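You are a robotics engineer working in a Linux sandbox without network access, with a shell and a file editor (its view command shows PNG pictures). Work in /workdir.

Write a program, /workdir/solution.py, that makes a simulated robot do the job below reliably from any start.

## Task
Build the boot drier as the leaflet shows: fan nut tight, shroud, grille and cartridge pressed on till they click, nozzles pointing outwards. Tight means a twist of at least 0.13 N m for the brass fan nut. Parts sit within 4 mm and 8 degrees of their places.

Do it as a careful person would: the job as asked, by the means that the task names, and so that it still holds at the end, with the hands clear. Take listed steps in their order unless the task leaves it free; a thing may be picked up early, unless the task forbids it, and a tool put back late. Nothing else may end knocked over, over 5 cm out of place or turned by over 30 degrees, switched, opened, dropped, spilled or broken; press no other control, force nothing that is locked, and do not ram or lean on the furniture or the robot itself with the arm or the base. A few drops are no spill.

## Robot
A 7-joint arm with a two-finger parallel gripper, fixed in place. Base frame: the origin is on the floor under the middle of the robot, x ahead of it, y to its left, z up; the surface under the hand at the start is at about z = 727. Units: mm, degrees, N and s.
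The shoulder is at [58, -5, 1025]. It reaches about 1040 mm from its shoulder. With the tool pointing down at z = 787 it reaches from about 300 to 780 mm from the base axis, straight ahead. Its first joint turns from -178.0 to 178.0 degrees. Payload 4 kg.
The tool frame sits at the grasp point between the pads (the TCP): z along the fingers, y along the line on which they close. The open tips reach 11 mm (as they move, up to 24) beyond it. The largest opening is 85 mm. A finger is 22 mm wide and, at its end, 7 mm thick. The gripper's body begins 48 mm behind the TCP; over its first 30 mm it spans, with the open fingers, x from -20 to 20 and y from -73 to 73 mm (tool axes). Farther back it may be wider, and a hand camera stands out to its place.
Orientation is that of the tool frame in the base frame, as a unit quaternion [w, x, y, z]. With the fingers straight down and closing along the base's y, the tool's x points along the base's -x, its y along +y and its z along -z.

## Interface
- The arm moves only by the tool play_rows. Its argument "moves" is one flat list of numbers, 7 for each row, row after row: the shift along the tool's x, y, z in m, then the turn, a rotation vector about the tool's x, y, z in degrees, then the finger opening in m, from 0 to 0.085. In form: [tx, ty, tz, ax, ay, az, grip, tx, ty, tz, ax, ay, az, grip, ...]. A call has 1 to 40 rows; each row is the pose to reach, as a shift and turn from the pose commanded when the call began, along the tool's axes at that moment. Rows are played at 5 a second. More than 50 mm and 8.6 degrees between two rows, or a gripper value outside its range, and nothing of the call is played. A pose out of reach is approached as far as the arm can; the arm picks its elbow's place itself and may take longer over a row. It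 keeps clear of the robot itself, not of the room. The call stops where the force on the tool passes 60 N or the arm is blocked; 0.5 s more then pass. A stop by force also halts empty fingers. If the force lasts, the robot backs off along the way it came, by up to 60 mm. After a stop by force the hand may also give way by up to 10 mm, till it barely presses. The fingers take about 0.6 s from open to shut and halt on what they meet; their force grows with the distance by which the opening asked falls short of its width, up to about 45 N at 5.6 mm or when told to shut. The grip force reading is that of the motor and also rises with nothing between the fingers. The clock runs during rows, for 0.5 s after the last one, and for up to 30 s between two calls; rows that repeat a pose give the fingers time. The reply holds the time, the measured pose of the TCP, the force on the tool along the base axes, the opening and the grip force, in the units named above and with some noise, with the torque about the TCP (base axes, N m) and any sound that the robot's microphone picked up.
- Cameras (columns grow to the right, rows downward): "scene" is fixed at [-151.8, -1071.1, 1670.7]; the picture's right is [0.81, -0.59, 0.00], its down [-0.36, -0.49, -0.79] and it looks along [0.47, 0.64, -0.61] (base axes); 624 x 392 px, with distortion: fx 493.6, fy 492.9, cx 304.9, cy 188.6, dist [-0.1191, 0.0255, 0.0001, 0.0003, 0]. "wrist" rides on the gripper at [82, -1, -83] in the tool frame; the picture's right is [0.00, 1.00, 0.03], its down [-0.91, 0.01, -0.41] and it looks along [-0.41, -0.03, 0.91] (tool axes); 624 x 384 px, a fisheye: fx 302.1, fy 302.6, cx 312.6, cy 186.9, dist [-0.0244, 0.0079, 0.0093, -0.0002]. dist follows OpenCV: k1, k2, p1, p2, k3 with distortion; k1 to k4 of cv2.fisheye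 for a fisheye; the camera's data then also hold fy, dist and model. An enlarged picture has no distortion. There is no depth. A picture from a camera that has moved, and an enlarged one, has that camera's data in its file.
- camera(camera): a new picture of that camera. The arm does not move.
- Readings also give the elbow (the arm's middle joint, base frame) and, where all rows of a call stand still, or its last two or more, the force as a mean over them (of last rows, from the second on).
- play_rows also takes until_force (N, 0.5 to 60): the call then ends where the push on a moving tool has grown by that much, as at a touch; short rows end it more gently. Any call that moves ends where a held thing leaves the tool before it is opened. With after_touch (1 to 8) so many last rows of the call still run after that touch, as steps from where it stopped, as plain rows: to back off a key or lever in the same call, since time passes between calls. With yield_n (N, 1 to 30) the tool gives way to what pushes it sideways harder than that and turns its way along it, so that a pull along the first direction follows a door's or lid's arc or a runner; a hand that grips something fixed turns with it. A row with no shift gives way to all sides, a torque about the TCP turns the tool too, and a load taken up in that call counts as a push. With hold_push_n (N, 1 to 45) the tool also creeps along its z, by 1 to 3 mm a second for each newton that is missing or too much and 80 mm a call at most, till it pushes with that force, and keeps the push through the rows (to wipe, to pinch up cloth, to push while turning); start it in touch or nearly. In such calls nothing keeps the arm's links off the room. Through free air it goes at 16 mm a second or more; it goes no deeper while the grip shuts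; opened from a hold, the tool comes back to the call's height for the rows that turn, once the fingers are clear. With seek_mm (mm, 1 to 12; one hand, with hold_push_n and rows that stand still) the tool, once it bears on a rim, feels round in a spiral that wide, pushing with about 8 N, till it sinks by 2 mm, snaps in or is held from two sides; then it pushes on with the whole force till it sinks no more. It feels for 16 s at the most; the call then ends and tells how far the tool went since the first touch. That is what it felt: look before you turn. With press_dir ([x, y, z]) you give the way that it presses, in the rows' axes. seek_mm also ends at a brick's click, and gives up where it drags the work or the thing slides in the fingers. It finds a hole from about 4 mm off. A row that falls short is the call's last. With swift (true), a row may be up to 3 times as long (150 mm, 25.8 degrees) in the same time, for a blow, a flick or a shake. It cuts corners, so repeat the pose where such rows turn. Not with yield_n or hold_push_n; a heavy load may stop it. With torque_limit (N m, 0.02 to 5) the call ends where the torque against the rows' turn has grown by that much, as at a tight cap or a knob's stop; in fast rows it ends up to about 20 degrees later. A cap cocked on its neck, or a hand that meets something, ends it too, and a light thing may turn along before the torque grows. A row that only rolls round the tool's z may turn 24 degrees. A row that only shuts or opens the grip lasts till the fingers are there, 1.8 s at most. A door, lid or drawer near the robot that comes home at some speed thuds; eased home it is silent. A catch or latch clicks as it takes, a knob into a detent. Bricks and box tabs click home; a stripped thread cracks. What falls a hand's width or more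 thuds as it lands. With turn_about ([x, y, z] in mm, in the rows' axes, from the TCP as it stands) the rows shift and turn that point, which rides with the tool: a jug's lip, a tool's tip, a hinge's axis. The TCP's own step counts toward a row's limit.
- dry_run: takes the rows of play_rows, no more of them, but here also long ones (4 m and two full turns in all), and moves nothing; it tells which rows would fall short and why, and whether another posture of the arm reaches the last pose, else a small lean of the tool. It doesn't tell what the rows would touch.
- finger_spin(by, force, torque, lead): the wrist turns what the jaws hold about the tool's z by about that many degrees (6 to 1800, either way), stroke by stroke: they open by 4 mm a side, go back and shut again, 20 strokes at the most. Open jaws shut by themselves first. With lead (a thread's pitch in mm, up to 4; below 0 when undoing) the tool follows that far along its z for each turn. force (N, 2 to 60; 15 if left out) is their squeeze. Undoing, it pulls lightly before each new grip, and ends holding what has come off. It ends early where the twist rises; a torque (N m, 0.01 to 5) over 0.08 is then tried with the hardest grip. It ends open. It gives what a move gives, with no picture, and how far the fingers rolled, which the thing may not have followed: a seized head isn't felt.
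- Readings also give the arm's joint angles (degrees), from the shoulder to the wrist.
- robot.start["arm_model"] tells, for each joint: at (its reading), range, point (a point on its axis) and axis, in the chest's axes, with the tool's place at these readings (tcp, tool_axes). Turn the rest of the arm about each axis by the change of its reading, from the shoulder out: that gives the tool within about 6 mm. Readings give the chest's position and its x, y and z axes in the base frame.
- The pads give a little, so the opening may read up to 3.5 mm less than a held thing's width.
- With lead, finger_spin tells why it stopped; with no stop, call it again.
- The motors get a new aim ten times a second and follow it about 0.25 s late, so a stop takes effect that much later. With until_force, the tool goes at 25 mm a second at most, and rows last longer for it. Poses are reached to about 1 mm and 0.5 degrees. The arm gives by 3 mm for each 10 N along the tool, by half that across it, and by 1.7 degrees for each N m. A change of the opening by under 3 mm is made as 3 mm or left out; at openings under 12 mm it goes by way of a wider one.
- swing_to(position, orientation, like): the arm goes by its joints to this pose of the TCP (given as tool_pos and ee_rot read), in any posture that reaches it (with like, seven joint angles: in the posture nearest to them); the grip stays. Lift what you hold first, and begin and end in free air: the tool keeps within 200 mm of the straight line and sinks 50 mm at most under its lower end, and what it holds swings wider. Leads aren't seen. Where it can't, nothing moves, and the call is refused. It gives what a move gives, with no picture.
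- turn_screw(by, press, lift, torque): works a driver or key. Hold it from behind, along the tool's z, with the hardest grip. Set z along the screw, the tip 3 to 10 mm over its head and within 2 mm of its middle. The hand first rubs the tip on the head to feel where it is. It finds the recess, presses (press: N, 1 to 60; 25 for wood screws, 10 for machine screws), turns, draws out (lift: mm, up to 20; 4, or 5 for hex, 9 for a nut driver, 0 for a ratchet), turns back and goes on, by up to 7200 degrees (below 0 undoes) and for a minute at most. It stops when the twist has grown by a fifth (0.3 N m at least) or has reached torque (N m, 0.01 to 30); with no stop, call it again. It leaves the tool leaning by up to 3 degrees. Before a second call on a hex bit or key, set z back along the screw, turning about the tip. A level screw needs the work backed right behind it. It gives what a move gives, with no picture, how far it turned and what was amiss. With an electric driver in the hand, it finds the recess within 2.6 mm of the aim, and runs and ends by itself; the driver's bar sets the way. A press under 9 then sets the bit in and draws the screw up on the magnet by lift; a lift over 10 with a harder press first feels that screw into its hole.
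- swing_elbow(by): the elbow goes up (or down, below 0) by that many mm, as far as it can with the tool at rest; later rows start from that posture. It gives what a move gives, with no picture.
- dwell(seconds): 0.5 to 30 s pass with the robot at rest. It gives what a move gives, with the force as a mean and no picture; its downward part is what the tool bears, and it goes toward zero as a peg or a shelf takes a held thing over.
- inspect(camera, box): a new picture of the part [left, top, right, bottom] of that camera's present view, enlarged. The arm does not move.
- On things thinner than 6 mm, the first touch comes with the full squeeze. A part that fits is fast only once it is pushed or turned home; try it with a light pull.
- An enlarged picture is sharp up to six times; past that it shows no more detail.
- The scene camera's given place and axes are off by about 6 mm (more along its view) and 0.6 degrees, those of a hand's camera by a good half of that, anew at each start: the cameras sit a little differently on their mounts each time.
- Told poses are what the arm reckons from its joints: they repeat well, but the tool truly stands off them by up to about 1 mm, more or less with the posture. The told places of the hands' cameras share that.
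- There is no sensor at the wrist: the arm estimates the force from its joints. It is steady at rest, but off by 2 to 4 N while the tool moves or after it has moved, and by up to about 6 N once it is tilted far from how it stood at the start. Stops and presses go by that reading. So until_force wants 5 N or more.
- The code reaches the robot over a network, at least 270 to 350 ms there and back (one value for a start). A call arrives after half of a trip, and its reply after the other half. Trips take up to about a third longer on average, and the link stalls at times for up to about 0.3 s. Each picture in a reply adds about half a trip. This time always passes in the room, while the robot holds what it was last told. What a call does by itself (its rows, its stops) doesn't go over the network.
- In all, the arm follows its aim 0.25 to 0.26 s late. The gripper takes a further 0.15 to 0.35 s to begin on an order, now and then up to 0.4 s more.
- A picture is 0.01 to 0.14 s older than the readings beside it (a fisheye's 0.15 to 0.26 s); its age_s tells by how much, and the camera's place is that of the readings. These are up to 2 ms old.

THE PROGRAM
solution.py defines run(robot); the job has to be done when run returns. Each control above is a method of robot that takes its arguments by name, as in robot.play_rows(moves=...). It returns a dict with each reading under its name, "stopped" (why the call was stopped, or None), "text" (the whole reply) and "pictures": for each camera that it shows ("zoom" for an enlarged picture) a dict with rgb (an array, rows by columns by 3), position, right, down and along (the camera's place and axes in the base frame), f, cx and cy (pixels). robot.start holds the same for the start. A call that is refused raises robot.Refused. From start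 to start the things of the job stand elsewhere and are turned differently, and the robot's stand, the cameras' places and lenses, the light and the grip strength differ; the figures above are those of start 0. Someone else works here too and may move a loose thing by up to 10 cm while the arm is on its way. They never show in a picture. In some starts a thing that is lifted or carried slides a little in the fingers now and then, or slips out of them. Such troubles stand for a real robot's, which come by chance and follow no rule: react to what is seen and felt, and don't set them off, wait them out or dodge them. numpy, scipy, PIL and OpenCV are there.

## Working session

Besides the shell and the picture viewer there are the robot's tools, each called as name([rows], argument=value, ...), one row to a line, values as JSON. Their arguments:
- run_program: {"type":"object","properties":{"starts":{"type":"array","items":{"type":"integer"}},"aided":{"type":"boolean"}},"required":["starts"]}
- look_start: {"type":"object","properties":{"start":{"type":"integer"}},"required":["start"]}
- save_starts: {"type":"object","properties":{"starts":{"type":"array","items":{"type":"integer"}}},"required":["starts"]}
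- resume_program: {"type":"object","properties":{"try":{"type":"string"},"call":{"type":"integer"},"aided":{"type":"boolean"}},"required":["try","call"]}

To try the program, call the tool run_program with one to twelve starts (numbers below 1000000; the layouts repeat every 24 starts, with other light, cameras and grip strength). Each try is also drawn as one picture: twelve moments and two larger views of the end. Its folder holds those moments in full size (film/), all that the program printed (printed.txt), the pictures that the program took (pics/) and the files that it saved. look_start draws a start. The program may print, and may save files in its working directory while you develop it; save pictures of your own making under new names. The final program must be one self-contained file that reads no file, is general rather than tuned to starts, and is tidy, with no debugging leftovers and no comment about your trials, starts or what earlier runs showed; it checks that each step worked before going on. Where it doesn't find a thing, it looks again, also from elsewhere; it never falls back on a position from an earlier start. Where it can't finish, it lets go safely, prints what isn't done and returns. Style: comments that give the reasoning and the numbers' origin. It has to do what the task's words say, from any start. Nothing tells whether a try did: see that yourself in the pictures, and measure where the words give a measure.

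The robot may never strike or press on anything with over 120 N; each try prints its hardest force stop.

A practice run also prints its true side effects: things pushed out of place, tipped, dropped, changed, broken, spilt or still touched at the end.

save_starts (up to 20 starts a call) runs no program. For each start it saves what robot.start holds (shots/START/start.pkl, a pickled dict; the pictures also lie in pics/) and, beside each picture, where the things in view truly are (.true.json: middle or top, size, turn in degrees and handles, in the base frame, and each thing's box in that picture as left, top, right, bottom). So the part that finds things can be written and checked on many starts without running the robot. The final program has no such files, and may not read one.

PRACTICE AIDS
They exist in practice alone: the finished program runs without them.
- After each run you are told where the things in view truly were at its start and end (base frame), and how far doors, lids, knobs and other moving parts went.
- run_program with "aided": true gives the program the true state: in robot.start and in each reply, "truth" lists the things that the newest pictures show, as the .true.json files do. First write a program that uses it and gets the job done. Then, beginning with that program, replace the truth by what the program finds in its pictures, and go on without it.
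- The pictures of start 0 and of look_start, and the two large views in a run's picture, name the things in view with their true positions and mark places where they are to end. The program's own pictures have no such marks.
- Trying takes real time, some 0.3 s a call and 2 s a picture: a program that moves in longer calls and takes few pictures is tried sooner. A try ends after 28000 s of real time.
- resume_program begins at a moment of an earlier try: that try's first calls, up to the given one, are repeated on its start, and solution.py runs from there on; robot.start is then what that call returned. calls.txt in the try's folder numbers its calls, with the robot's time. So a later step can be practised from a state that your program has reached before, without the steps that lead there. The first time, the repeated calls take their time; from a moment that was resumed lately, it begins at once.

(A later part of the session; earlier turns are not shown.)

View /tmp/m.png

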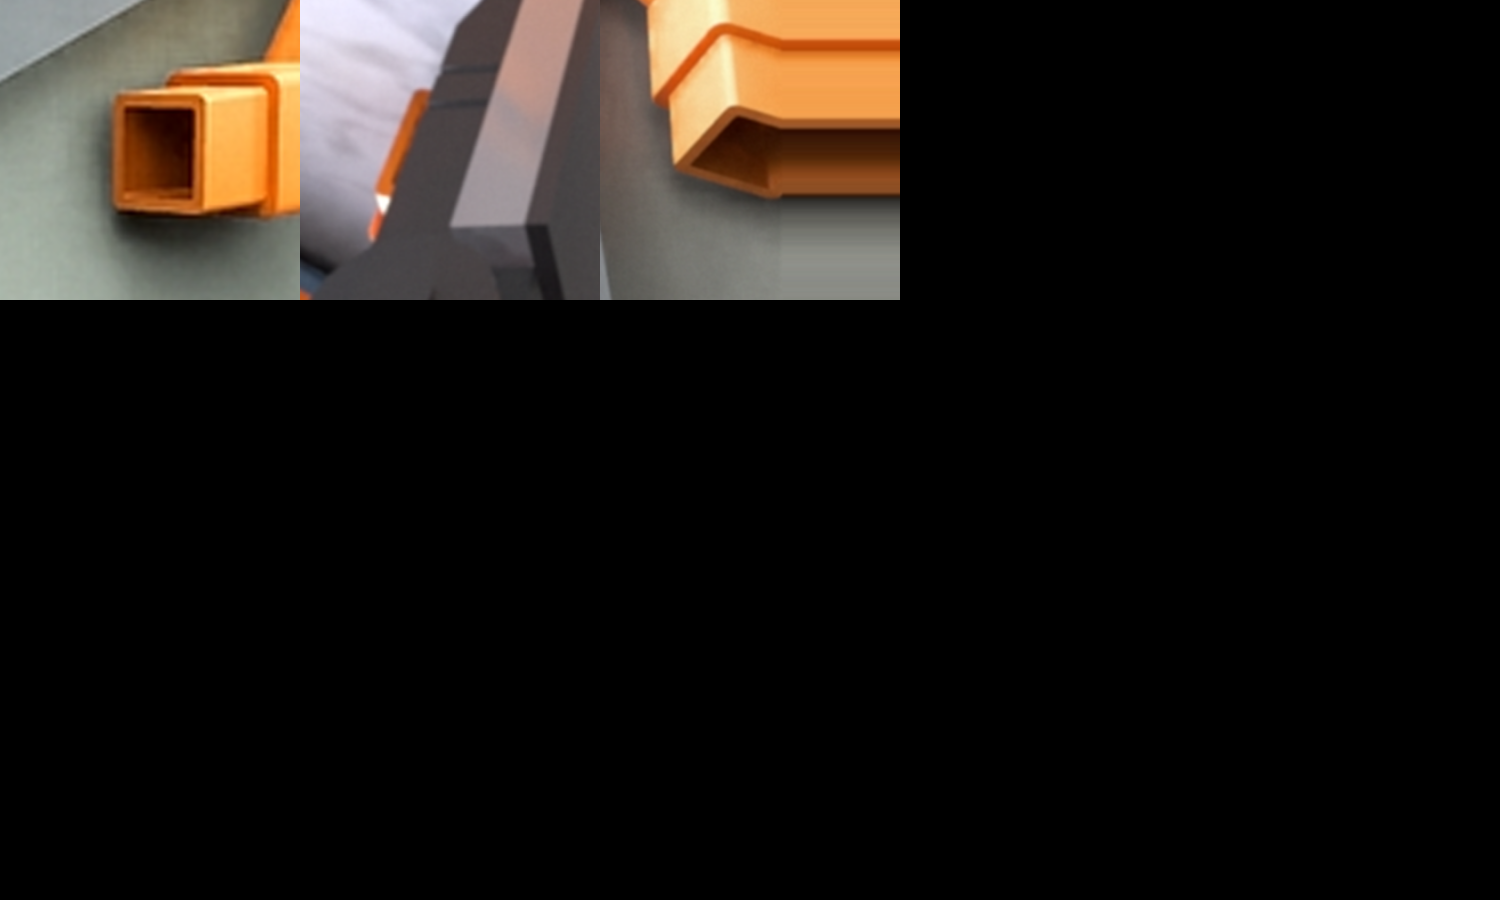

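```bash
cd /workdir && cat src/f_planning.py
```

```text
# ---------------------------------------------------------------------------
# Planning: where the hand has room, how it can hold a part, and its way there.
# A cost of 1 is a slight drawback, such as a hand that leans by 60 degrees.
# ---------------------------------------------------------------------------

HOVER = 55.0  # the hand goes straight over this last stretch; that is more than any part is sunk or overlapped
AMPLE = 25.0  # room beyond this is all the same
STROKE = 90  # a turn of the nut that keeps the camera off the leaflet and the last joint off its ends
MOVE, EASY, HOPELESS = 1.0, 4.5, 24.0  # costs of taking a part at all, and of its whole way
# Where a way may pass near each of its ends: so far higher, nearer to the robot and to its left.
DETOURS = [(30, 0, 0), (70, 0, 0), (130, 0, 0), (120, 60, 0), (200, 40, 0), (200, 130, 0), (280, 90, 0), (280, 220, 0), (50, 120, 0),
           *((rise, inward, side * aside) for rise, inward, aside in ((30, 0, 90), (130, 30, 130), (260, 90, 130)) for side in (1, -1))]
FOREARM_SHAPE = Shape([cylinder(100, -50, FOREARM + 50)], 15)

# Where the pads can hold a part: a frame midway between them whose y is the way they close, the width there,
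# how far the tips may go past that point (most first; less lets the hand lean more), and a cost.
Grip = collections.namedtuple('Grip', 'frame width depths cost')


def grips(frame, width, depths, cost=0.0):
    """A grip, and the same with the hand the other way round."""
    return [Grip(frame @ turn(z=yaw), width, depths, cost) for yaw in (0, 180)]


def by_ends(kind):
    return grips(shift(z=kind.height / 2) @ turn(x=90), kind.height, (6, 0), 1.5)


GRIPS = {
    ROTOR: [Grip(shift(z=21), 18, (5, 2), 0), Grip(shift(z=9), 48, (5, 2, -1), 0.3)],
    NUT: [Grip(shift(z=6.5), 21.5, (4, 1, -2), 0), *by_ends(NUT)],
    SHROUD: [Grip(shift(z=54), 58, (12, 6), 0), Grip(shift(z=34), 58, (8, 3), 1), *grips(shift(0, 27.7, 60), 3, (6,), 3),
             *by_ends(SHROUD)],
    FILTER: [Grip(shift(z=17), 14, (4, 1, -2), 0), Grip(shift(z=5), 50.7, (3, 0), 1)],
    CARTRIDGE: [Grip(shift(z=24), 26, (10, 7, 4, 2), 0), *by_ends(CARTRIDGE)],
    GRILLE: [Grip(shift(z=13), 58, (5, 2, -1, -3), 0)],
    DISH: [*(Grip(shift(x, 0, 9), 58, (5.5, 3, 0, -3), abs(x) / 40) for x in (0, -24, 24)),
           *grips(shift(40.5, 0, 11) @ turn(z=90), 3, (5, 2), 1.5)],
    LONG: [Grip(shift(z=100), 32, (12, 8, 4), 0), Grip(shift(z=70), 32, (8, 4), 1), Grip(shift(z=34), 32, (8, 4), 2)],
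    SHORT: [Grip(shift(z=56), 32, (12, 8, 4), 0), Grip(shift(z=34), 32, (8, 4), 1), *by_ends(SHORT)],
    # With the camera over the snout, the snout hides the hole that the nozzle is to go in.
    NOZZLE: [*(Grip(place @ turn(z=yaw), 34, (14, 9, 4), cost + yaw / 120)
               for place, cost in ((shift(3, 0, 54.5), 0), (shift(28, 0, 72), 0.7)) for yaw in (0, 180)),
             *(grip for y in (-6, 6) for z in (27, 31, 34) for grip in grips(shift(0, y, z) @ turn(z=90), 32, (6, 2, -1), 0.5)),
             *(grip for z in (30, 48) for grip in grips(SNOUT @ shift(z=z) @ turn(z=90), 25, (9, 5), 2))],
}

# The hand at a grip: the part's pose, the tool's, the joints, the opening with which it comes or leaves
# empty, the pose from or to which it does so, and the pose over it with the part lifted.
Stance = collections.namedtuple('Stance', 'cost part tool joints opening aside above')
Hold = collections.namedtuple('Hold', 'cost tool width')  # with the tool's pose in the part's frame
Plan = collections.namedtuple('Plan', 'cost part hold pick seat place')  # one move, with the cost of those to follow


def between_pads(kind, hold, width):
    """The y, in the tool frame, of a part's points that lie well within the pads."""
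    x, y, z = apply(inverse(hold), kind.shape.skin).T
    return y[(np.abs(x) < 10) & (np.abs(z - finger_reach(width) + 20) < 18.5)]


def tightness(kind, hold, width):
    """A cost for a hand that comes close to the part elsewhere than with its pads."""
    skin = apply(inverse(hold), kind.shape.skin)
    if hand(round(width + 5)).shape.distance(skin).min() < 1.5:
        return np.inf
    return 2 * ramp(hand(round(width + 12)).shape.distance(skin).min(), 5.5, 1.5)


@functools.lru_cache(None)
def holds(kind):
    """Each grip at each depth and lean at which the pads lie on the part's widest stretch."""
    found = []
    for grip, lean in itertools.product(GRIPS[kind], np.arange(-180, 180, 7.5)):
        for depth in grip.depths:
            tool = grip.frame @ turn(y=180 + lean) @ shift(z=depth - finger_reach(grip.width))
            y = between_pads(kind, tool, grip.width)
            if grip.width < 6 or all(np.any(np.abs(side * y - grip.width / 2) < 0.7) for side in (1, -1)):
                found.append(Hold(grip.cost + (grip.depths[0] - depth) / 8 + tightness(kind, tool, grip.width), tool, grip.width))
    return [hold for hold in found if hold.cost < np.inf]


@functools.lru_cache(None)
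def skewed_holds(kind):
    """Holds with the pads askew, so that they pinch the part by two edges. That will do to fetch it."""
    found = []
    for hold, skew in itertools.product(holds(kind)[::1 + len(holds(kind)) // 500], (-24, -12, 12, 24)):
        tool = hold.tool @ turn_about(pinch(hold.width), (skew, 0, 0))
        y = np.r_[0, between_pads(kind, tool, hold.width)]
        tool, width = tool @ shift(y=(y.max() + y.min()) / 2), np.ptp(y)
        if 0.95 * hold.width < width < min(hold.width + 10, 72):
            found.append(Hold(hold.cost + 2 + abs(skew) / 8 + tightness(kind, tool, width), tool, width))
    return [hold for hold in found if hold.cost < np.inf]


def alike(kind, where):
    """The poses that the kind's symmetry makes the same. Those of a round part include the ones with y level."""
    if kind.folds == ROUND and abs(where[2, 2]) < 0.995:
        where = where @ turn(z=np.degrees(np.arctan2(where[2, 1], where[2, 0])))
    return [where @ turn(z=angle) for angle in np.arange(0, 360, 360 / (kind.folds or 24))]


def lean_of(tool):
    return angle_between(tool[..., :3, 2], -UP)


class Seat:
    """A place for a part: its poses on a thing, or on the part in another seat, and how deep it goes in or on."""

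    def __init__(self, kind, under, offsets, depth=0.0):
        self.kind, self.under, self.depth, self.part = kind, under, depth, None
        # Less than this short of home, a part is past the rim. But the cartridge sits tight from its first millimetre on.
        self.entered = depth + 1.5 if kind is CARTRIDGE else max(depth - 2.5, 2.5)
        self.offsets = np.reshape([same for offset in offsets for same in alike(kind, offset)], (-1, 4, 4))

    @property
    def support(self):
        return self.under.part if isinstance(self.under, Seat) else self.under

    @property
    def goals(self):
        return self.support.pose @ self.offsets

    @property
    def upward(self):
        return self.support.pose[:3, 2]

    @property
    def place(self):
        """Where its part is going to be, even if the seat under it is empty yet."""
        return (self.support.pose if self.support else self.under.place) @ self.offsets[0]

    def nearest(self, where):
        return min(self.goals, key=lambda goal: sum(gap(goal, where)))

    def fill(self, part):
        """Notes that a part is built in. Of its like poses it gets the first goal's, from which the seats on it count."""
        self.part, part.built_in = part, True
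        part.pose = min(alike(self.kind, part.pose), key=lambda where: gap(where, self.goals[0])[1])

    def holds(self, where):
        """Whether a part is in this seat, with a margin to the task's 4 mm and 8 degrees. One that clicks may stand proud yet."""
        goal = self.nearest(where)
        x, y, z = (inverse(goal) @ where)[:3, 3]
        proud = self.entered + 1 if self.kind in CLICKING else 3.5
        return np.hypot(x, y) < 3.5 and -10 < z < proud and difference(self.kind, goal, where)[1] < 7


def leaflet(base):
    """The seats in the leaflet's order. Within a step the far sockets come first, so that nothing is reached over."""
    sockets = sorted(SOCKETS, key=lambda socket: -length((base.pose @ socket)[:2, 3]))
    longs = [Seat(LONG, base, [socket @ shift(z=SOCKET_TOP - SPIGOT)], SPIGOT) for socket in sockets]
    shorts = [Seat(SHORT, seat, [shift(z=LONG.height - SPIGOT)], SPIGOT) for seat in longs if seat.offsets[0, 0, 3] < 0]
    nozzles = []
    for seat in longs:
        top = next((short for short in shorts if short.under is seat), seat)
        nozzles.append(Seat(NOZZLE, top, [shift(z=top.kind.height - SPIGOT) @ turn(z=0 if top is seat else 180)], SPIGOT))
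    return [Seat(ROTOR, base, [SHAFT @ shift(z=59)], 37),
            Seat(NUT, base, [SHAFT @ shift(z=85 + THREAD)], 11 - THREAD),
            Seat(SHROUD, base, [SHAFT @ shift(z=DECK)], 7),
            Seat(FILTER, base, [SHAFT @ shift(z=DECK + LEDGE)], SHROUD.height - LEDGE),
            Seat(GRILLE, base, [SHAFT @ shift(z=DECK + SHROUD.height - 6)], 6),
            Seat(CARTRIDGE, base, [WELL @ shift(z=54)], 10),
            *(Seat(DISH, base, [socket @ shift(z=DECK)], SOCKET_TOP - DECK) for socket in sockets),
            *longs, *shorts, *nozzles]


def cheapest_way(guesses, price, bound, patience):
    """The cost and the nodes of the cheapest way from node 0 to node 1; no nodes if it costs more than the bound.

    `guesses` maps each leg, a rising pair of nodes, to the least that it can cost. Its true price takes long to
    work out, so that is asked only for the way that looks best. With each `patience` of prices asked, the legs
    that are still unknown are taken to cost 1 more.
    """
    number = {leg: n for n, leg in enumerate(guesses)}
    ends, costs = np.array(list(guesses), int).reshape(-1, 2).T, np.array(list(guesses.values()), float)
    unknown, size = np.ones(len(costs), bool), ends.max(initial=1) + 1
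    while True:
        graph = sparse.csr_matrix((costs + unknown * np.sum(~unknown) / patience, ends), (size, size))
        totals, onward = csgraph.dijkstra(graph, False, 1, True, limit=bound)
        if totals[0] > bound:
            return np.inf, []
        way = [0]
        while way[-1] != 1:
            way.append(onward[way[-1]])
        legs = [number[min(leg), max(leg)] for leg in itertools.pairwise(way)]
        # The two end legs fail most often.
        leg = next((leg for leg in (legs[0], *legs[::-1]) if unknown[leg]), None)
        if leg is None:
            return totals[0], way
        costs[leg], unknown[leg] = price(*ends[:, leg]), False


class Obstacles:
    """All that the arm has to keep clear of, but for some things, and with some more."""

    def __init__(self, scene, *but, more=()):
        points = np.vstack([thing.skin for thing in (*scene.things(*but), *more)])
        self.scene, self.points, self.stances = scene, points[scene.height(points) > 1], {}

    def room(self, shape, where):
        """The least distance of a shape from the table, the mat and the known things."""
        p = apply(inverse(where), self.points)
        p = p[np.all((p > shape.bounds[0] - AMPLE) & (p < shape.bounds[1] + AMPLE), 1)]
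        return min(shape.distance(p).min(initial=AMPLE), self.scene.height(apply(where, shape.corners)).min())

    def intrusion(self, shape, where):
        """A cost for coming near strangers. Their map errs on the safe side, so this forbids nothing."""
        return (max(AMPLE - self.scene.from_strangers(apply(where, shape.skin)).min(), 0) / 15) ** 2

    def crowding(self, shape, where, least):
        room = self.room(shape, where)
        return np.inf if room < least else 3 * ramp(room, least + 12, least) ** 2 + self.intrusion(shape, where)

    def forearm_crowding(self, joints):
        tool, elbow = forward(joints)
        wrist = apply(tool, -HAND_LENGTH * UP)
        return self.crowding(FOREARM_SHAPE, shift(*elbow) @ turn(*aligning(UP, wrist - elbow)), 10)

    def stance(self, kind, where, hold, upward):
        """How the hand can stand at a hold on a part that comes or leaves along `upward`, or None."""
        def room_if_open(shape, T):
            return min(self.room(shape, T), shape.distance(apply(inverse(T) @ where, kind.shape.skin)).min())

        tool, width, shut = where @ hold.tool, hold.width, hand(round(hold.width))
        if self.room(shut.tips, tool) < 1.5:
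            return None
        # The fingers open only so far that they have as much room outside as inside.
        play = max(itertools.takewhile(lambda play: room_if_open(hand(min(round(width + 3.5 * play), 96)).tips, tool) > 1,
                                       (2, 3, 5, 8, 11)), default=0)
        if not play:
            return None
        opening, above, best = min(round(width + 2 * play), 85), shift(*upward * HOVER) @ tool, None
        cost = 3 / play + self.slant(tool) + self.crowding(hand(opening).bulk, tool, 4)
        if cost == np.inf or any(self.room(shut.shape, blend(tool, above, share)) < 1.5 for share in (0.3, 0.6, 1)):
            return None
        # Better not to lift what lies under something else, nor to do again what has failed.
        cost += 3 * (self.room(kind.shape, shift(*upward * 0.8 * HOVER) @ where) < -1)
        cost += 2 * sum(np.all(np.less(gap(tool, failure), (12, 20))) for failure in self.scene.failures)
        for way in (-tool[:3, 2], unit(upward - tool[:3, 1] * (upward @ tool[:3, 1]))):
            aside = shift(*way * HOVER) @ tool
            if best or any(room_if_open(hand(opening).shape, blend(tool, aside, share)) < 1.5 for share in (0.15, 0.3, 0.6, 1)):
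                continue
            ends = postures(aside), postures(above)
            for joints in sorted(postures(tool), key=awkwardness) if all(map(len, ends)) else ():
                steps = np.array([joints, *(rows[np.argmin(length(rows - joints))] for rows in ends)])
                total = cost + awkwardness(steps).max()
                if np.abs(steps - joints).max() < 2 * BENT and (not best or total < best.cost):
                    total += self.forearm_crowding(joints)
                    if total < (best.cost if best else np.inf):
                        best = Stance(total, where, tool, joints, opening, aside, above)
        return best

    @staticmethod
    def slant(tools):
        """A cost for a hand that leans, for one finger being lower than the other, and for a camera too low to see much."""
        cost = (lean_of(tools) / 60) ** 2 + 4 * tools[..., 2, 1] ** 2 + 3 * ramp(tools[..., 2, 0], -0.4, -0.9) ** 2
        return np.where(lean_of(tools) < 82, cost, np.inf)

    def least_cost(self, tools):
        """What stances at these poses of the tool cost at least. No stance has more play than that of 0.3."""
        wrists = tools[..., :3, 3] - HAND_LENGTH * tools[..., :3, 2]
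        lowest = tools[..., 2, 3] + np.min(tools[..., 2, :3] @ HAND_HULL.T, -1)
        possible = (length(wrists - SHOULDER) < UPPER_ARM + FOREARM - 4) & (lowest > self.scene.level - MAT_HEIGHT)
        return np.where(possible, self.slant(tools) + 0.3, np.inf)

    def best_stance(self, kind, poses, hold, upward):
        """The cheapest stance at one of these poses of a part, or None."""
        key, tools = (np.asarray(poses).tobytes(), hold.tool.tobytes()), np.asarray(poses) @ hold.tool
        if key not in self.stances:
            best, costs = None, self.least_cost(tools)
            costs += [awkwardness(postures(tool)).min(initial=np.inf) if cost < np.inf else 0 for tool, cost in zip(tools, costs)]
            for i in np.argsort(costs):
                if costs[i] < (best.cost - 0.1 if best else np.inf):
                    stance = self.stance(kind, poses[i], hold, upward)
                    best = stance if stance and (not best or stance.cost < best.cost) else best
            self.stances[key] = best
        return self.stances[key]

    def plan(self, part, seat, rests=(), bound=HOPELESS, held=None, more_holds=()):
        """The first move on the cheapest way of a part to a seat, with new grips at these rests where that pays, or None.

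        With no seat the way ends at a handy rest. `held` is the hold that the hand has on the part already.
        """
        def stance(place, hold):
            return self.best_stance(part.kind, places[place].goals, choice[hold - len(places)], places[place].upward if place else UP)

        def price(place, hold):
            if hold < len(places) or held and not place:
                return guesses[place, hold]
            return stance(place, hold).cost + halves[hold - len(places)] if stance(place, hold) else np.inf

        # The nodes are the places, then the holds; a move is two legs.
        places, choice = [Seat(part.kind, part, [np.eye(4)]), seat, *rests], [*filter(None, [held]), *holds(part.kind), *more_holds]
        tools, halves = np.array([hold.tool for hold in choice]), np.array([hold.cost + MOVE for hold in choice]) / 2
        guesses = {(0, len(places)): MOVE / 2} if held else {}
        for i, place in enumerate(places):
            if place and (i or not held):
                costs = self.least_cost(place.goals[:, None] @ tools).min(0) + halves
                guesses.update({(i, len(places) + k): costs[k] for k in np.flatnonzero(costs < bound)})
            if i > 1 and not seat:
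                guesses[1, i] = self.remoteness(place.goals[0] @ shift(*part.kind.shape.middle))
        cost, way = cheapest_way(guesses, price, bound, 250)
        if not way:
            return None
        pick = None if held else stance(0, way[1])
        return Plan(cost, part, choice[way[1] - len(places)], pick, places[way[2]], stance(way[2], way[1]))

    def remoteness(self, where):
        """A cost for a place being close to the base, or far from the 560 mm at which the arm has most choice."""
        return 0.1 + ((length(where[:2, 3]) - 560) / 140) ** 2 + 3 * ramp(self.scene.base.distance(where[:3, 3]), 130, 30) ** 2

    def stroke(self, seat, width):
        """The stance from which the hand has most room for a clockwise stroke on the nut, or None."""
        arcs = []
        for lean in (0, 10, -10, 20, -20, 30, -30):
            # The tips stay 3.5 mm over the rotor's hub, and the nut comes down between the pads.
            hold = Hold(0, shift(z=3.5 - THREAD) @ turn(y=180 + lean) @ shift(z=-finger_reach(width)), width)
            ring = [self.best_stance(NUT, [goal], hold, seat.upward) for goal in seat.goals[::-1]]
            arcs += [(ring * 2)[i:i + len(ring) * STROKE // 360 + 1] for i in range(len(ring))]
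        arcs = [arc for arc in arcs if all(arc) and np.abs(np.diff([stance.joints for stance in arc], axis=0)).max() < 2 * BENT]
        return min(arcs, key=lambda arc: max(stance.cost for stance in arc))[0] if arcs else None

    def spots(self, part, spare=()):
        """Three roomy and handy points of the mat, the best first, clear also of some things that are to come."""
        grid = np.array(list(itertools.product(range(-390, 391, 30), range(-120, 121, 30), [0])))
        points = apply(self.scene.mat.pose, grid)
        taken = np.vstack([self.points, *(thing.skin for thing in spare)])
        room = spatial.cKDTree(taken[self.scene.height(taken) < LONG.height + AMPLE, :2]).query(points[:, :2])[0]
        costs = ([self.remoteness(shift(*point)) for point in points] + length(points - part.middle) / 500
                 - np.minimum(room, 110) / 25 + 100 * (room < part.kind.shape.radius + 8))
        spots = []
        for i in np.argsort(costs):
            if len(spots) < 3 and all(length(grid[i] - spot) > 80 for spot in spots):
                spots.append(grid[i])
        return spots

    def rests(self, part, spare=()):
        """Seats where a part can be set down meanwhile, upright or on its side, clear of some things that are to come."""
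        scene, kind, spare = self.scene, part.kind, [*spare, *self.scene.lost]
        faces = [turn(z=yaw) @ side for yaw in range(0, 360, 30) for side in ([turn(x=90), turn(x=-90)] if kind is NOZZLE else [turn(y=90)])]
        if kind in PEGS:  # these stand firmly only in a rack
            seats = [Seat(kind, scene.mat, [hole @ turn(z=yaw)], 18) for hole in RACK_HOLES for yaw in range(0, 360 // kind.folds, 90)]
        else:
            seats, faces = [], [turn(z=yaw) for yaw in range(0, 180, 30 if kind.folds else 180)] + faces
        for spot, face in itertools.product(self.spots(part, spare), faces):
            offset = shift(*spot) @ face @ shift(*-kind.shape.middle)
            seats.append(Seat(kind, scene.mat, [shift(z=-apply(offset, kind.shape.corners)[:, 2].min()) @ offset]))
        things = Obstacles(scene, part, more=spare)
        return [seat for seat in seats
                if all(things.room(kind.shape, shift(z=seat.depth + height) @ seat.place) > 4 for height in (5, 25, 45))]

    def leg_cost(self, start, end, shapes):
        """A cost for swinging from one posture to another with these (shape, pose in the tool frame) pairs."""
        path = joint_path(start, end, 1.5)
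        cost = 0.5 + np.sum(length(np.diff([forward(joints)[0][:3, 3] for joints in path], axis=0))) / 1000 + len(path) / 200
        # A part may have been moved since it was seen, so the way should lead over the tallest, too;
        # but what is carried should not have far to fall.
        lofty = LONG.height + 10 if len(shapes) == 1 else SHROUD.height
        for joints in sorted(path, key=lambda joints: np.sum(joints) % 1):  # out of order, a clash shows sooner
            tool = forward(joints)[0]
            for shape, offset in shapes:
                room = self.room(shape, tool @ offset)
                low = ramp(apply(tool @ offset, shape.corners)[:, 2].min() - self.scene.level, lofty, lofty - 60)
                cost += (np.inf if room < 1 else 0) + 3 * ramp(room, AMPLE, 0) ** 3 + 0.2 * low + self.intrusion(shape, tool @ offset) / 3
            cost += self.forearm_crowding(joints)
            if cost == np.inf:
                break
        return cost

    def route(self, start, goal, shapes, refused):
        """Stops of (pose, joints) on a clear way from one such stop to another, or none. Refused legs are left out."""
        stops = [start, goal]
        for (tool, joints), (rise, inward, aside) in itertools.product((start, goal), DETOURS):
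            outward = unit(tool[:3, 3] * (1, 1, 0))
            stop = shift(*rise * UP - inward * outward + aside * np.cross(UP, outward)) @ tool
            near = nearest_posture(stop, joints)
            if near is not None and near[1] > -10 and self.leg_cost(near, near, shapes) < np.inf:
                stops.append((stop, near))
        guesses = {(i, k): 0.5 + gap(a[0], b[0])[0] / 1000 + np.abs(a[1] - b[1]).max() / 600
                   for (i, a), (k, b) in itertools.combinations(enumerate(stops), 2)
                   if i or not any(np.allclose(b[1], joints, atol=3) for joints in refused)}
        _, way = cheapest_way(guesses, lambda i, k: self.leg_cost(stops[i][1], stops[k][1], shapes), 200, 6)
        return [stops[i] for i in way[1:]]


def cheapest(scene, parts, planner, bound=HOPELESS):
    """The best of the plans that planner(obstacles, part, bound) makes for some parts."""
    best = None
    for part in parts:
        best = planner(Obstacles(scene, part), part, best.cost - 0.2 if best else bound) or best
    return best


def clear_away(scene, parts, spare=(), depth=2):
    """A move that takes one of these parts to a handy place, or else a part that is in the way of that; or None."""
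    def fetch(obstacles, part, bound):
        return obstacles.plan(part, None, Obstacles(scene, part).rests(part, spare), bound, more_holds=more_holds(part.kind))

    loose = [part for part in scene.parts if not part.built_in]
    for more_holds in (lambda kind: (), skewed_holds):
        plan = cheapest(scene, parts, fetch)
        for part in parts if depth else ():
            wish = None if plan else fetch(Obstacles(scene, *loose), part, HOPELESS)
            if wish:
                hands = [Thing(hand(wish.pick.opening), tool) for tool in (wish.pick.tool, wish.pick.aside, wish.pick.above)]
                in_the_way = [other for other in loose if other is not part and min(h.distance(other.skin).min() for h in hands) < 6]
                plan = clear_away(scene, in_the_way, [*spare, *hands], depth - 1)
        if plan:
            return plan
    return None


def next_move(scene, seats):
    """The move that does most towards filling the first of these empty seats, or None."""
    def direct(obstacles, part, bound):
        return obstacles.plan(part, seat, (), bound)

    def roundabout(obstacles, part, bound):
        return obstacles.plan(part, seat, obstacles.rests(part), bound)

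    seat, loose = seats[0], [part for part in scene.parts if not part.built_in]
    # What has fallen on the base goes first, whatever it is.
    strays = list(filter(scene.on_base, loose))
    plan = clear_away(scene, [part for part in strays if part.kind is not seat.kind])
    # Before the ducts stand, what they would cut off from the hand is fetched from behind them.
    for part in [part for part in loose if part.kind in PEGS and seat.kind is LONG]:
        coming = [Thing(later.kind, later.place) for later in seats if PEGS.index(later.kind) <= PEGS.index(part.kind)]
        if not (plan or part.fetched or Obstacles(scene, *loose, more=coming).plan(part, Seat(part.kind, part, [np.eye(4)]), (), EASY + 1)):
            plan, part.fetched = clear_away(scene, [part], coming), True
    if plan:
        return plan
    parts = [part for part in strays if part.kind is seat.kind] or scene.loose(seat.kind)
    return cheapest(scene, parts, direct, EASY) or cheapest(scene, parts, roundabout) or clear_away(scene, parts)
```

```bash
cd /workdir && cat src/d_scene.py
```

```text
# ---------------------------------------------------------------------------
# The scene: what is known of the things on the table.
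# ---------------------------------------------------------------------------

# Scores of a match. A thing that is there gets 0.5 to 0.85; clutter seldom gets more than 0.35.
SURE, LIKELY = 0.55, 0.38
# The room in which strangers are mapped: its lowest corner (z over the mat), its cells and their number.
MAP_CORNER, MAP_CELL, MAP_SIZE = np.array([0, -900, 10]), np.array([15, 15, 30]), (84, 121, 16)
TALLEST_STRANGER = 12  # layers of the map, or 340 mm


def levelled(kind, where, within):
    """The pose laid flat on the nearest face, if that lies within so many degrees."""
    up = where[2, :3]
    faces = [*np.eye(3), *-np.eye(3)] if kind.folds else [UP, -UP, unit(up * (1, 1, 0))]
    face = max(faces, key=lambda f: f @ up)
    if angle_between(face, up) > within:
        return where
    return turn_about(apply(where, kind.shape.middle), aligning(where[:3, :3] @ face, UP)) @ where


def credit(thing, views, others):
    """From 0 to 1: whether the thing has its kind's colour all over, and more than one view shows most of it."""
    suits, skin = [np.zeros(1)], thing.skin[::3]
    for view in views:
        if view.covers(thing.middle, 0):
            x, y = view.project(skin[view.shows(skin, others)]).round().astype(int).T
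            bright = view.image[y, x].mean(1) / np.median(view.image[::16, ::16])
            shade = {'light': ramp(bright, 0.7, 1.1), 'dark': ramp(bright, 1.3, 0.9)}.get(thing.kind.colour, 1)
            suits.append(view.likeness(thing.kind.colour)[y, x] * shade)
    suits = np.concatenate(suits)
    return ramp(suits.mean(), 0.4, 0.75) * ramp(len(suits) / len(skin), 0.2, 1.5)


def overlap(a, b):
    """Whether two things claim the same room."""
    apart = np.linalg.norm(a.middle - b.middle)
    return apart < 15 or apart < a.kind.shape.radius + b.kind.shape.radius and np.mean(a.distance(b.skin) < -1) > 0.04


def best_rough(kind, poses, views):
    """The pose that suits views best which may be some mm off, as a thing; None if none does."""
    found = [Thing(kind, where, Match(kind, where, views, (), 8).score(blur=3)) for where in poses]
    return max((thing for thing in found if thing.score > LIKELY), key=lambda thing: thing.score, default=None)


def find_base(views, level):
    """The base, which stands near that level. Only its middle tells its ends apart, so both ways round are tried."""
    poses = []
    for _, where, view in proposals(BASE, views, [], level + DECK, lean=40)[:3]:
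        for yaw in (0, 180):
            start, _ = in_depth(BASE, levelled(BASE, where, 50) @ turn(z=yaw), view.eye, views, (), 60)
            poses.append(fit(BASE, start, views, (), (20, 12, 8, 4))[0])
    return best_rough(BASE, poses, views)


def find_mat(views, base):
    """The mat has nearly the table's colour, so it is found by a rack, from which it runs under the base."""
    poses = []
    for rack in RACKS:
        for _, where, view in proposals(rack, views, [], base.pose[2, 3] + rack.shape.middle[2], lean=40)[:3]:
            where, _ = in_depth(rack, levelled(rack, where, 50), view.eye, views, (), 20)
            where, _ = fit(rack, where, views, (), (12, 8, 4), LEVEL)
            where = min((where @ turn_about(rack.shape.middle, (0, 0, yaw)) for yaw in (0, 180)), key=lambda T: gap(T, base.pose)[0])
            # The rows of holes, and what stands in them, can put that find off by a good part of a rack, or on the other rack.
            for x, y in ((1, 0), (0, 0.7), (0.5, 0)):
                where = max((where @ shift(x * far, y * far) for far in range(-120, 121, 10)),
                            key=lambda T: Match(MAT, T, views, (), 12).score(blur=4))
            poses += [fit(MAT, where @ turn(z=yaw), views, (), (15, 10, 6), LEVEL)[0] for yaw in (0, 180)]
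    return best_rough(MAT, poses, views)


class Scene:
    def __init__(self, mat, base):
        self.mat, self.base, self.parts = mat, base, []
        self.strangers = np.full(MAP_SIZE, 100.0)
        self.hints = []  # finds that were too poor to be believed
        self.lost = []  # parts as they were last believed to be, before they went missing
        self.failures = []  # poses of the tool at which a grip went wrong

    @property
    def level(self):
        return self.mat.pose[2, 3]

    def things(self, *but):
        return [thing for thing in (self.mat, self.base, *self.parts) if thing not in but]

    def loose(self, kind):
        return [part for part in self.parts if part.kind is kind and not part.built_in]

    def doubtful(self):
        return [part for part in self.parts if part.score < SURE and not part.built_in]

    def missing(self, kind):
        return kind.count - sum(part.kind is kind for part in self.parts)

    def forget(self, part):
        self.parts.remove(part)
        self.lost.append(part)

    def move(self, thing, where):
        """Corrects a thing's pose. The base takes along all that is on it."""
        for part in [part for part in self.parts if thing is self.base and self.on_base(part)]:
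            part.pose = where @ inverse(thing.pose) @ part.pose
        thing.pose = where

    def over_base(self, points):
        return np.all(np.abs(apply(inverse(self.base.pose), points)[..., :2]) < BASE.shape.bounds[1][:2] + 10, -1)

    def on_base(self, part):
        return self.over_base(part.middle) and apply(inverse(self.base.pose), part.skin)[:, 2].min() > DECK - 10

    def height(self, points):
        """How far points are from the mat or the table."""
        slab = MAT.shape.solids[0]
        return np.minimum(slab.own_distance(apply(slab.into @ inverse(self.mat.pose), points)),
                          points[..., 2] - self.level + MAT_HEIGHT)

    def from_mat(self, points):
        """How far points lie beside the mat."""
        return length(np.maximum(np.abs(apply(inverse(self.mat.pose), points)[..., :2]) - np.divide(MAT_SIZE, 2), 0))

    def holes(self, things):
        """The poses in which a spigot can stand: in the racks, in the base's sockets and in the ducts among these things."""
        return [*(self.mat.pose @ RACK_HOLES), *(self.base.pose @ SOCKETS @ shift(z=SOCKET_TOP - SPIGOT)),
                *(duct.pose @ shift(z=duct.kind.height - SPIGOT) for duct in things if duct.kind in (LONG, SHORT))]

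    def footing(self, thing, others):
        """1 if the thing can rest where it is seen, 0 if nothing known props it up, -1 if it is sunk in."""
        skin = thing.skin
        clear = self.height(skin)
        if clear.min() < -4:
            return -1
        if any(gap(hole, thing.pose)[0] < 6 for hole in self.holes(others)):
            return 1
        for other in others:
            if np.linalg.norm(other.middle - thing.middle) < other.kind.shape.radius + thing.kind.shape.radius:
                clear = np.minimum(clear, other.distance(skin))
        if np.mean(clear < -4) > 0.03:
            return -1
        feet = skin[clear < 3.5, :2].astype(np.float32)
        return int(len(feet) > 0 and cv2.pointPolygonTest(cv2.convexHull(feet), skin.mean(0)[:2].tolist(), True) > -6)

    def best_of(self, kind, rough, views, others):
        """Fits several rough poses of one thing and gives the thing that explains the most, if any."""
        starts, radius = [], kind.shape.radius
        for where, eye in rough:
            # A thing's outline looks much alike from its two ends.
            flipped = where @ turn_about(kind.shape.middle, (180, 0, 0))
            for start in (levelled(kind, where, 25), levelled(kind, flipped, 25), where):
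                if start[2, 2] > 0.99 or start[:3, 2] @ where[:3, 2] > 0 or len(starts) == 1:
                    if not any(np.all(np.less(difference(kind, start, s), (radius / 4, 10))) for s, _ in starts):
                        starts.append((start, eye))
            if len(starts) >= 10:
                break
        # A rough pose may be sunk into what it lies on, so that must not hide it yet.
        parts, ranked = [o for o in others if o.kind not in (MAT, BASE)], []
        for start, eye in starts:
            where, score = in_depth(kind, start, eye, views, parts, 24)
            flat = np.allclose(levelled(kind, where, 25), where)
            sunk = -min(self.height(apply(where, kind.shape.corners)).min(), 0)
            ranked.append((score + 0.08 * flat - 0.015 * sunk, where, flat))
        ranked.sort(key=lambda r: -r[0])
        most, best, fitted = -np.inf, None, []
        for score, where, flat in ranked[:6]:
            if score < max(0.28, 0.7 * ranked[0][0]):
                break
            trust = doubt(10, (0.5, 0.5, 15) if flat else 15)
            where, _ = fit(kind, where, views, parts, (radius / 7 + 1, radius / 10 + 1), trust)
            if any(np.all(np.less(difference(kind, where, other), (1.5, 3))) for other in fitted):
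                continue
            fitted.append(where)
            if kind is NUT and where[2, 2] < 0:  # its two ends are alike
                where = where @ turn_about(kind.shape.middle, (180, 0, 0))
            thing = Thing(kind, *fit(kind, where, views, others, (radius / 10 + 1, radius / 20 + 1, 2)))
            footing = self.footing(thing, others)
            evidence = Match(kind, thing.pose, views, others, 2).evidence() * (1 if footing else 0.6)
            thing.score = (thing.score - 0.1 * (1 - footing)) * credit(thing, views, others)
            if footing >= 0 and evidence > most:
                most, best = evidence, thing
        return best

    def in_holes(self, kind, views, others):
        """The things that stand in holes, where too little of their outline shows for a search."""
        for hole in self.holes(others) if kind in PEGS else ():
            poses = [hole @ turn(z=90 * k) for k in range(4 // kind.folds)]
            scores = [Match(kind, where, views, others, 6).score(blur=2.5) for where in poses]
            if max(scores) > 0.3:
                thing = Thing(kind, *fit(kind, poses[np.argmax(scores)], views, others, (6, 4, 2), doubt(2, 3)))
                thing.score *= credit(thing, views, others)
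                yield thing

    def admit(self, thing):
        """Takes in a new find unless a better one claims its room, or its kind has enough better ones."""
        rivals = [part for part in self.parts if overlap(thing, part)]
        if thing.score > LIKELY and all(thing.score > rival.score and not rival.built_in for rival in rivals):
            self.parts = [part for part in self.parts if part not in rivals] + [thing]
            if self.missing(thing.kind) < 0:
                self.parts.remove(min(self.loose(thing.kind), key=lambda part: part.score))
            self.lost = [part for part in self.lost if self.missing(part.kind)]
        elif thing.score > LIKELY / 3 and not rivals:
            self.hints.append(thing)

    def find(self, kind, views, level, within):
        """Searches the views for things of a kind that lie about at a level, while any is missing or doubtful."""
        def wanted():
            return self.missing(kind) + sum(part.kind is kind for part in self.doubtful())

        for thing in self.in_holes(kind, views, self.things(*self.doubtful())) if wanted() else ():
            self.admit(thing)
        if not wanted():
            return
        rough, tries, known = [], 8 + 4 * wanted(), self.things(*self.doubtful())
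        for _, where, view in proposals(kind, views, known, level + 0.7 * kind.shape.middle[2], within=within):
            way = apply(where, kind.shape.middle) - view.eye
            lowest = np.min(kind.shape.skin @ where[2, :3]) + where[2, 3]
            rough.append((shift(*way * (level - lowest) / way[2]) @ where, view.eye))
        spots = np.reshape([apply(where, kind.shape.middle)[:2] for where, _ in rough], (-1, 2))
        left = np.ones(len(rough), bool)
        while left.any() and tries > 0 and wanted():
            group = left & (np.linalg.norm(spots - spots[left][0], axis=1) < 0.4 * kind.shape.radius + 4)
            left &= ~group
            thing = self.best_of(kind, itertools.compress(rough, group), views, self.things(*self.doubtful()))
            tries -= 1 if thing else 0.25
            if thing:
                self.admit(thing)

    def update(self, views, within):
        """Measures anew the loose parts that two of the views show, forgets those that are gone and seeks the rest."""
        for part in [part for part in self.parts if not part.built_in]:
            others = self.things(part)
            if sum(view.shows(part.skin[::5], others).mean() > 0.7 for view in views) >= 2:
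                part.pose, score = fit(part.kind, part.pose, views, others, (5, 3, 2), doubt(3, 4))
                # Glare can hide the colour, so that is not held against a part that was sure.
                part.score = (score - 0.1 * (1 - self.footing(part, others))) * (part.score > SURE or credit(part, views, others))
                if part.score < LIKELY:
                    self.forget(part)
        for height, kind in itertools.product((0, DECK), PARTS):
            self.find(kind, views, self.level + height, self.over_base if height else within)

    def bare(self, view):
        """A mask of what is surely no stranger: the kit, and the table as far as it runs from the mat with no edge."""
        x, y = view.project(view.eye + 100 * loose_edges(view, None, [self.mat])[0]).round().astype(int).T
        known = view.silhouettes(self.things())
        fences = known.copy()
        fences[y, x] = 1
        _, labels, facts, _ = cv2.connectedComponentsWithStats(1 - cv2.dilate(fences, None, iterations=4), connectivity=4)
        ring = apply(self.mat.pose, outline(np.divide(MAT_SIZE, 2) + 25, 30, 5)[0] - MAT_HEIGHT * UP)
        x, y = view.project(ring[view.shows(ring)]).round().astype(int).T
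        table = np.bincount(labels[y, x], view.likeness('grey')[y, x], len(facts)) > 5
        table &= facts[:, cv2.CC_STAT_AREA] > 3000
        table[0] = False
        bare = cv2.dilate(table[labels].astype(np.uint8), None, iterations=5) | cv2.dilate(known, None, iterations=12)
        return bare > cv2.dilate(view.silhouettes([]), None, iterations=13)

    def map_strangers(self, views):
        """Carves out the room that the leaflet and other things may fill: all that no view looks through."""
        points = np.indices(MAP_SIZE).reshape(3, -1).T * MAP_CELL + MAP_CORNER + self.level * UP
        covered, seen, free = np.zeros((3, len(points)), bool)
        for view in views:
            inside = np.flatnonzero(view.shows(points) & (points[:, 2] < view.eye[2] - 100))
            shown = inside[view.shows(points[inside], self.things(self.mat))]
            x, y = view.project(points[shown]).round().astype(int).T
            covered[inside], seen[shown], free[shown[self.bare(view)[y, x]]] = True, True, True
        # Things stand on the table, so all is free above a free point. Between the mat and the robot stands nothing.
        filled = (seen | ~covered).reshape(MAP_SIZE) & ~np.logical_or.accumulate(free.reshape(MAP_SIZE), 2)
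        corners = np.vstack([apply(self.mat.pose, MAT.shape.corners)[:, :2], (0, 500), (0, -500)])
        beyond = np.ones(MAP_SIZE[1::-1], np.uint8)
        cv2.fillConvexPoly(beyond, cv2.convexHull(((corners - MAP_CORNER[:2]) / MAP_CELL[:2]).round().astype(np.int32)), 0)
        filled = ndimage.binary_opening(filled & (beyond.T > 0)[..., None], np.ones((2, 2, 1)))
        filled[..., TALLEST_STRANGER:] = False
        outside, inside = (ndimage.distance_transform_edt(f, MAP_CELL) for f in (~filled, filled))
        self.strangers = outside - np.maximum(inside - MAP_CELL[0], 0) - MAP_CELL[0] / 2

    def from_strangers(self, points):
        """How far points are from where something may be. A lost part counts as long as it is not found elsewhere."""
        cells = (points - MAP_CORNER - self.level * UP) / MAP_CELL
        mapped = ndimage.map_coordinates(self.strangers, cells.T, order=1, mode='nearest')
        return np.min([mapped, *(part.distance(points) for part in self.lost)], 0)

    def in_the_open(self, points):
        """Which points lie near the mat and not within a tall stranger: the leaflet is full of pictures of parts."""
        return (self.from_mat(points) < 250) & (self.from_strangers(points * (1, 1, 0) + (self.level + 130) * UP) > -13)
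```

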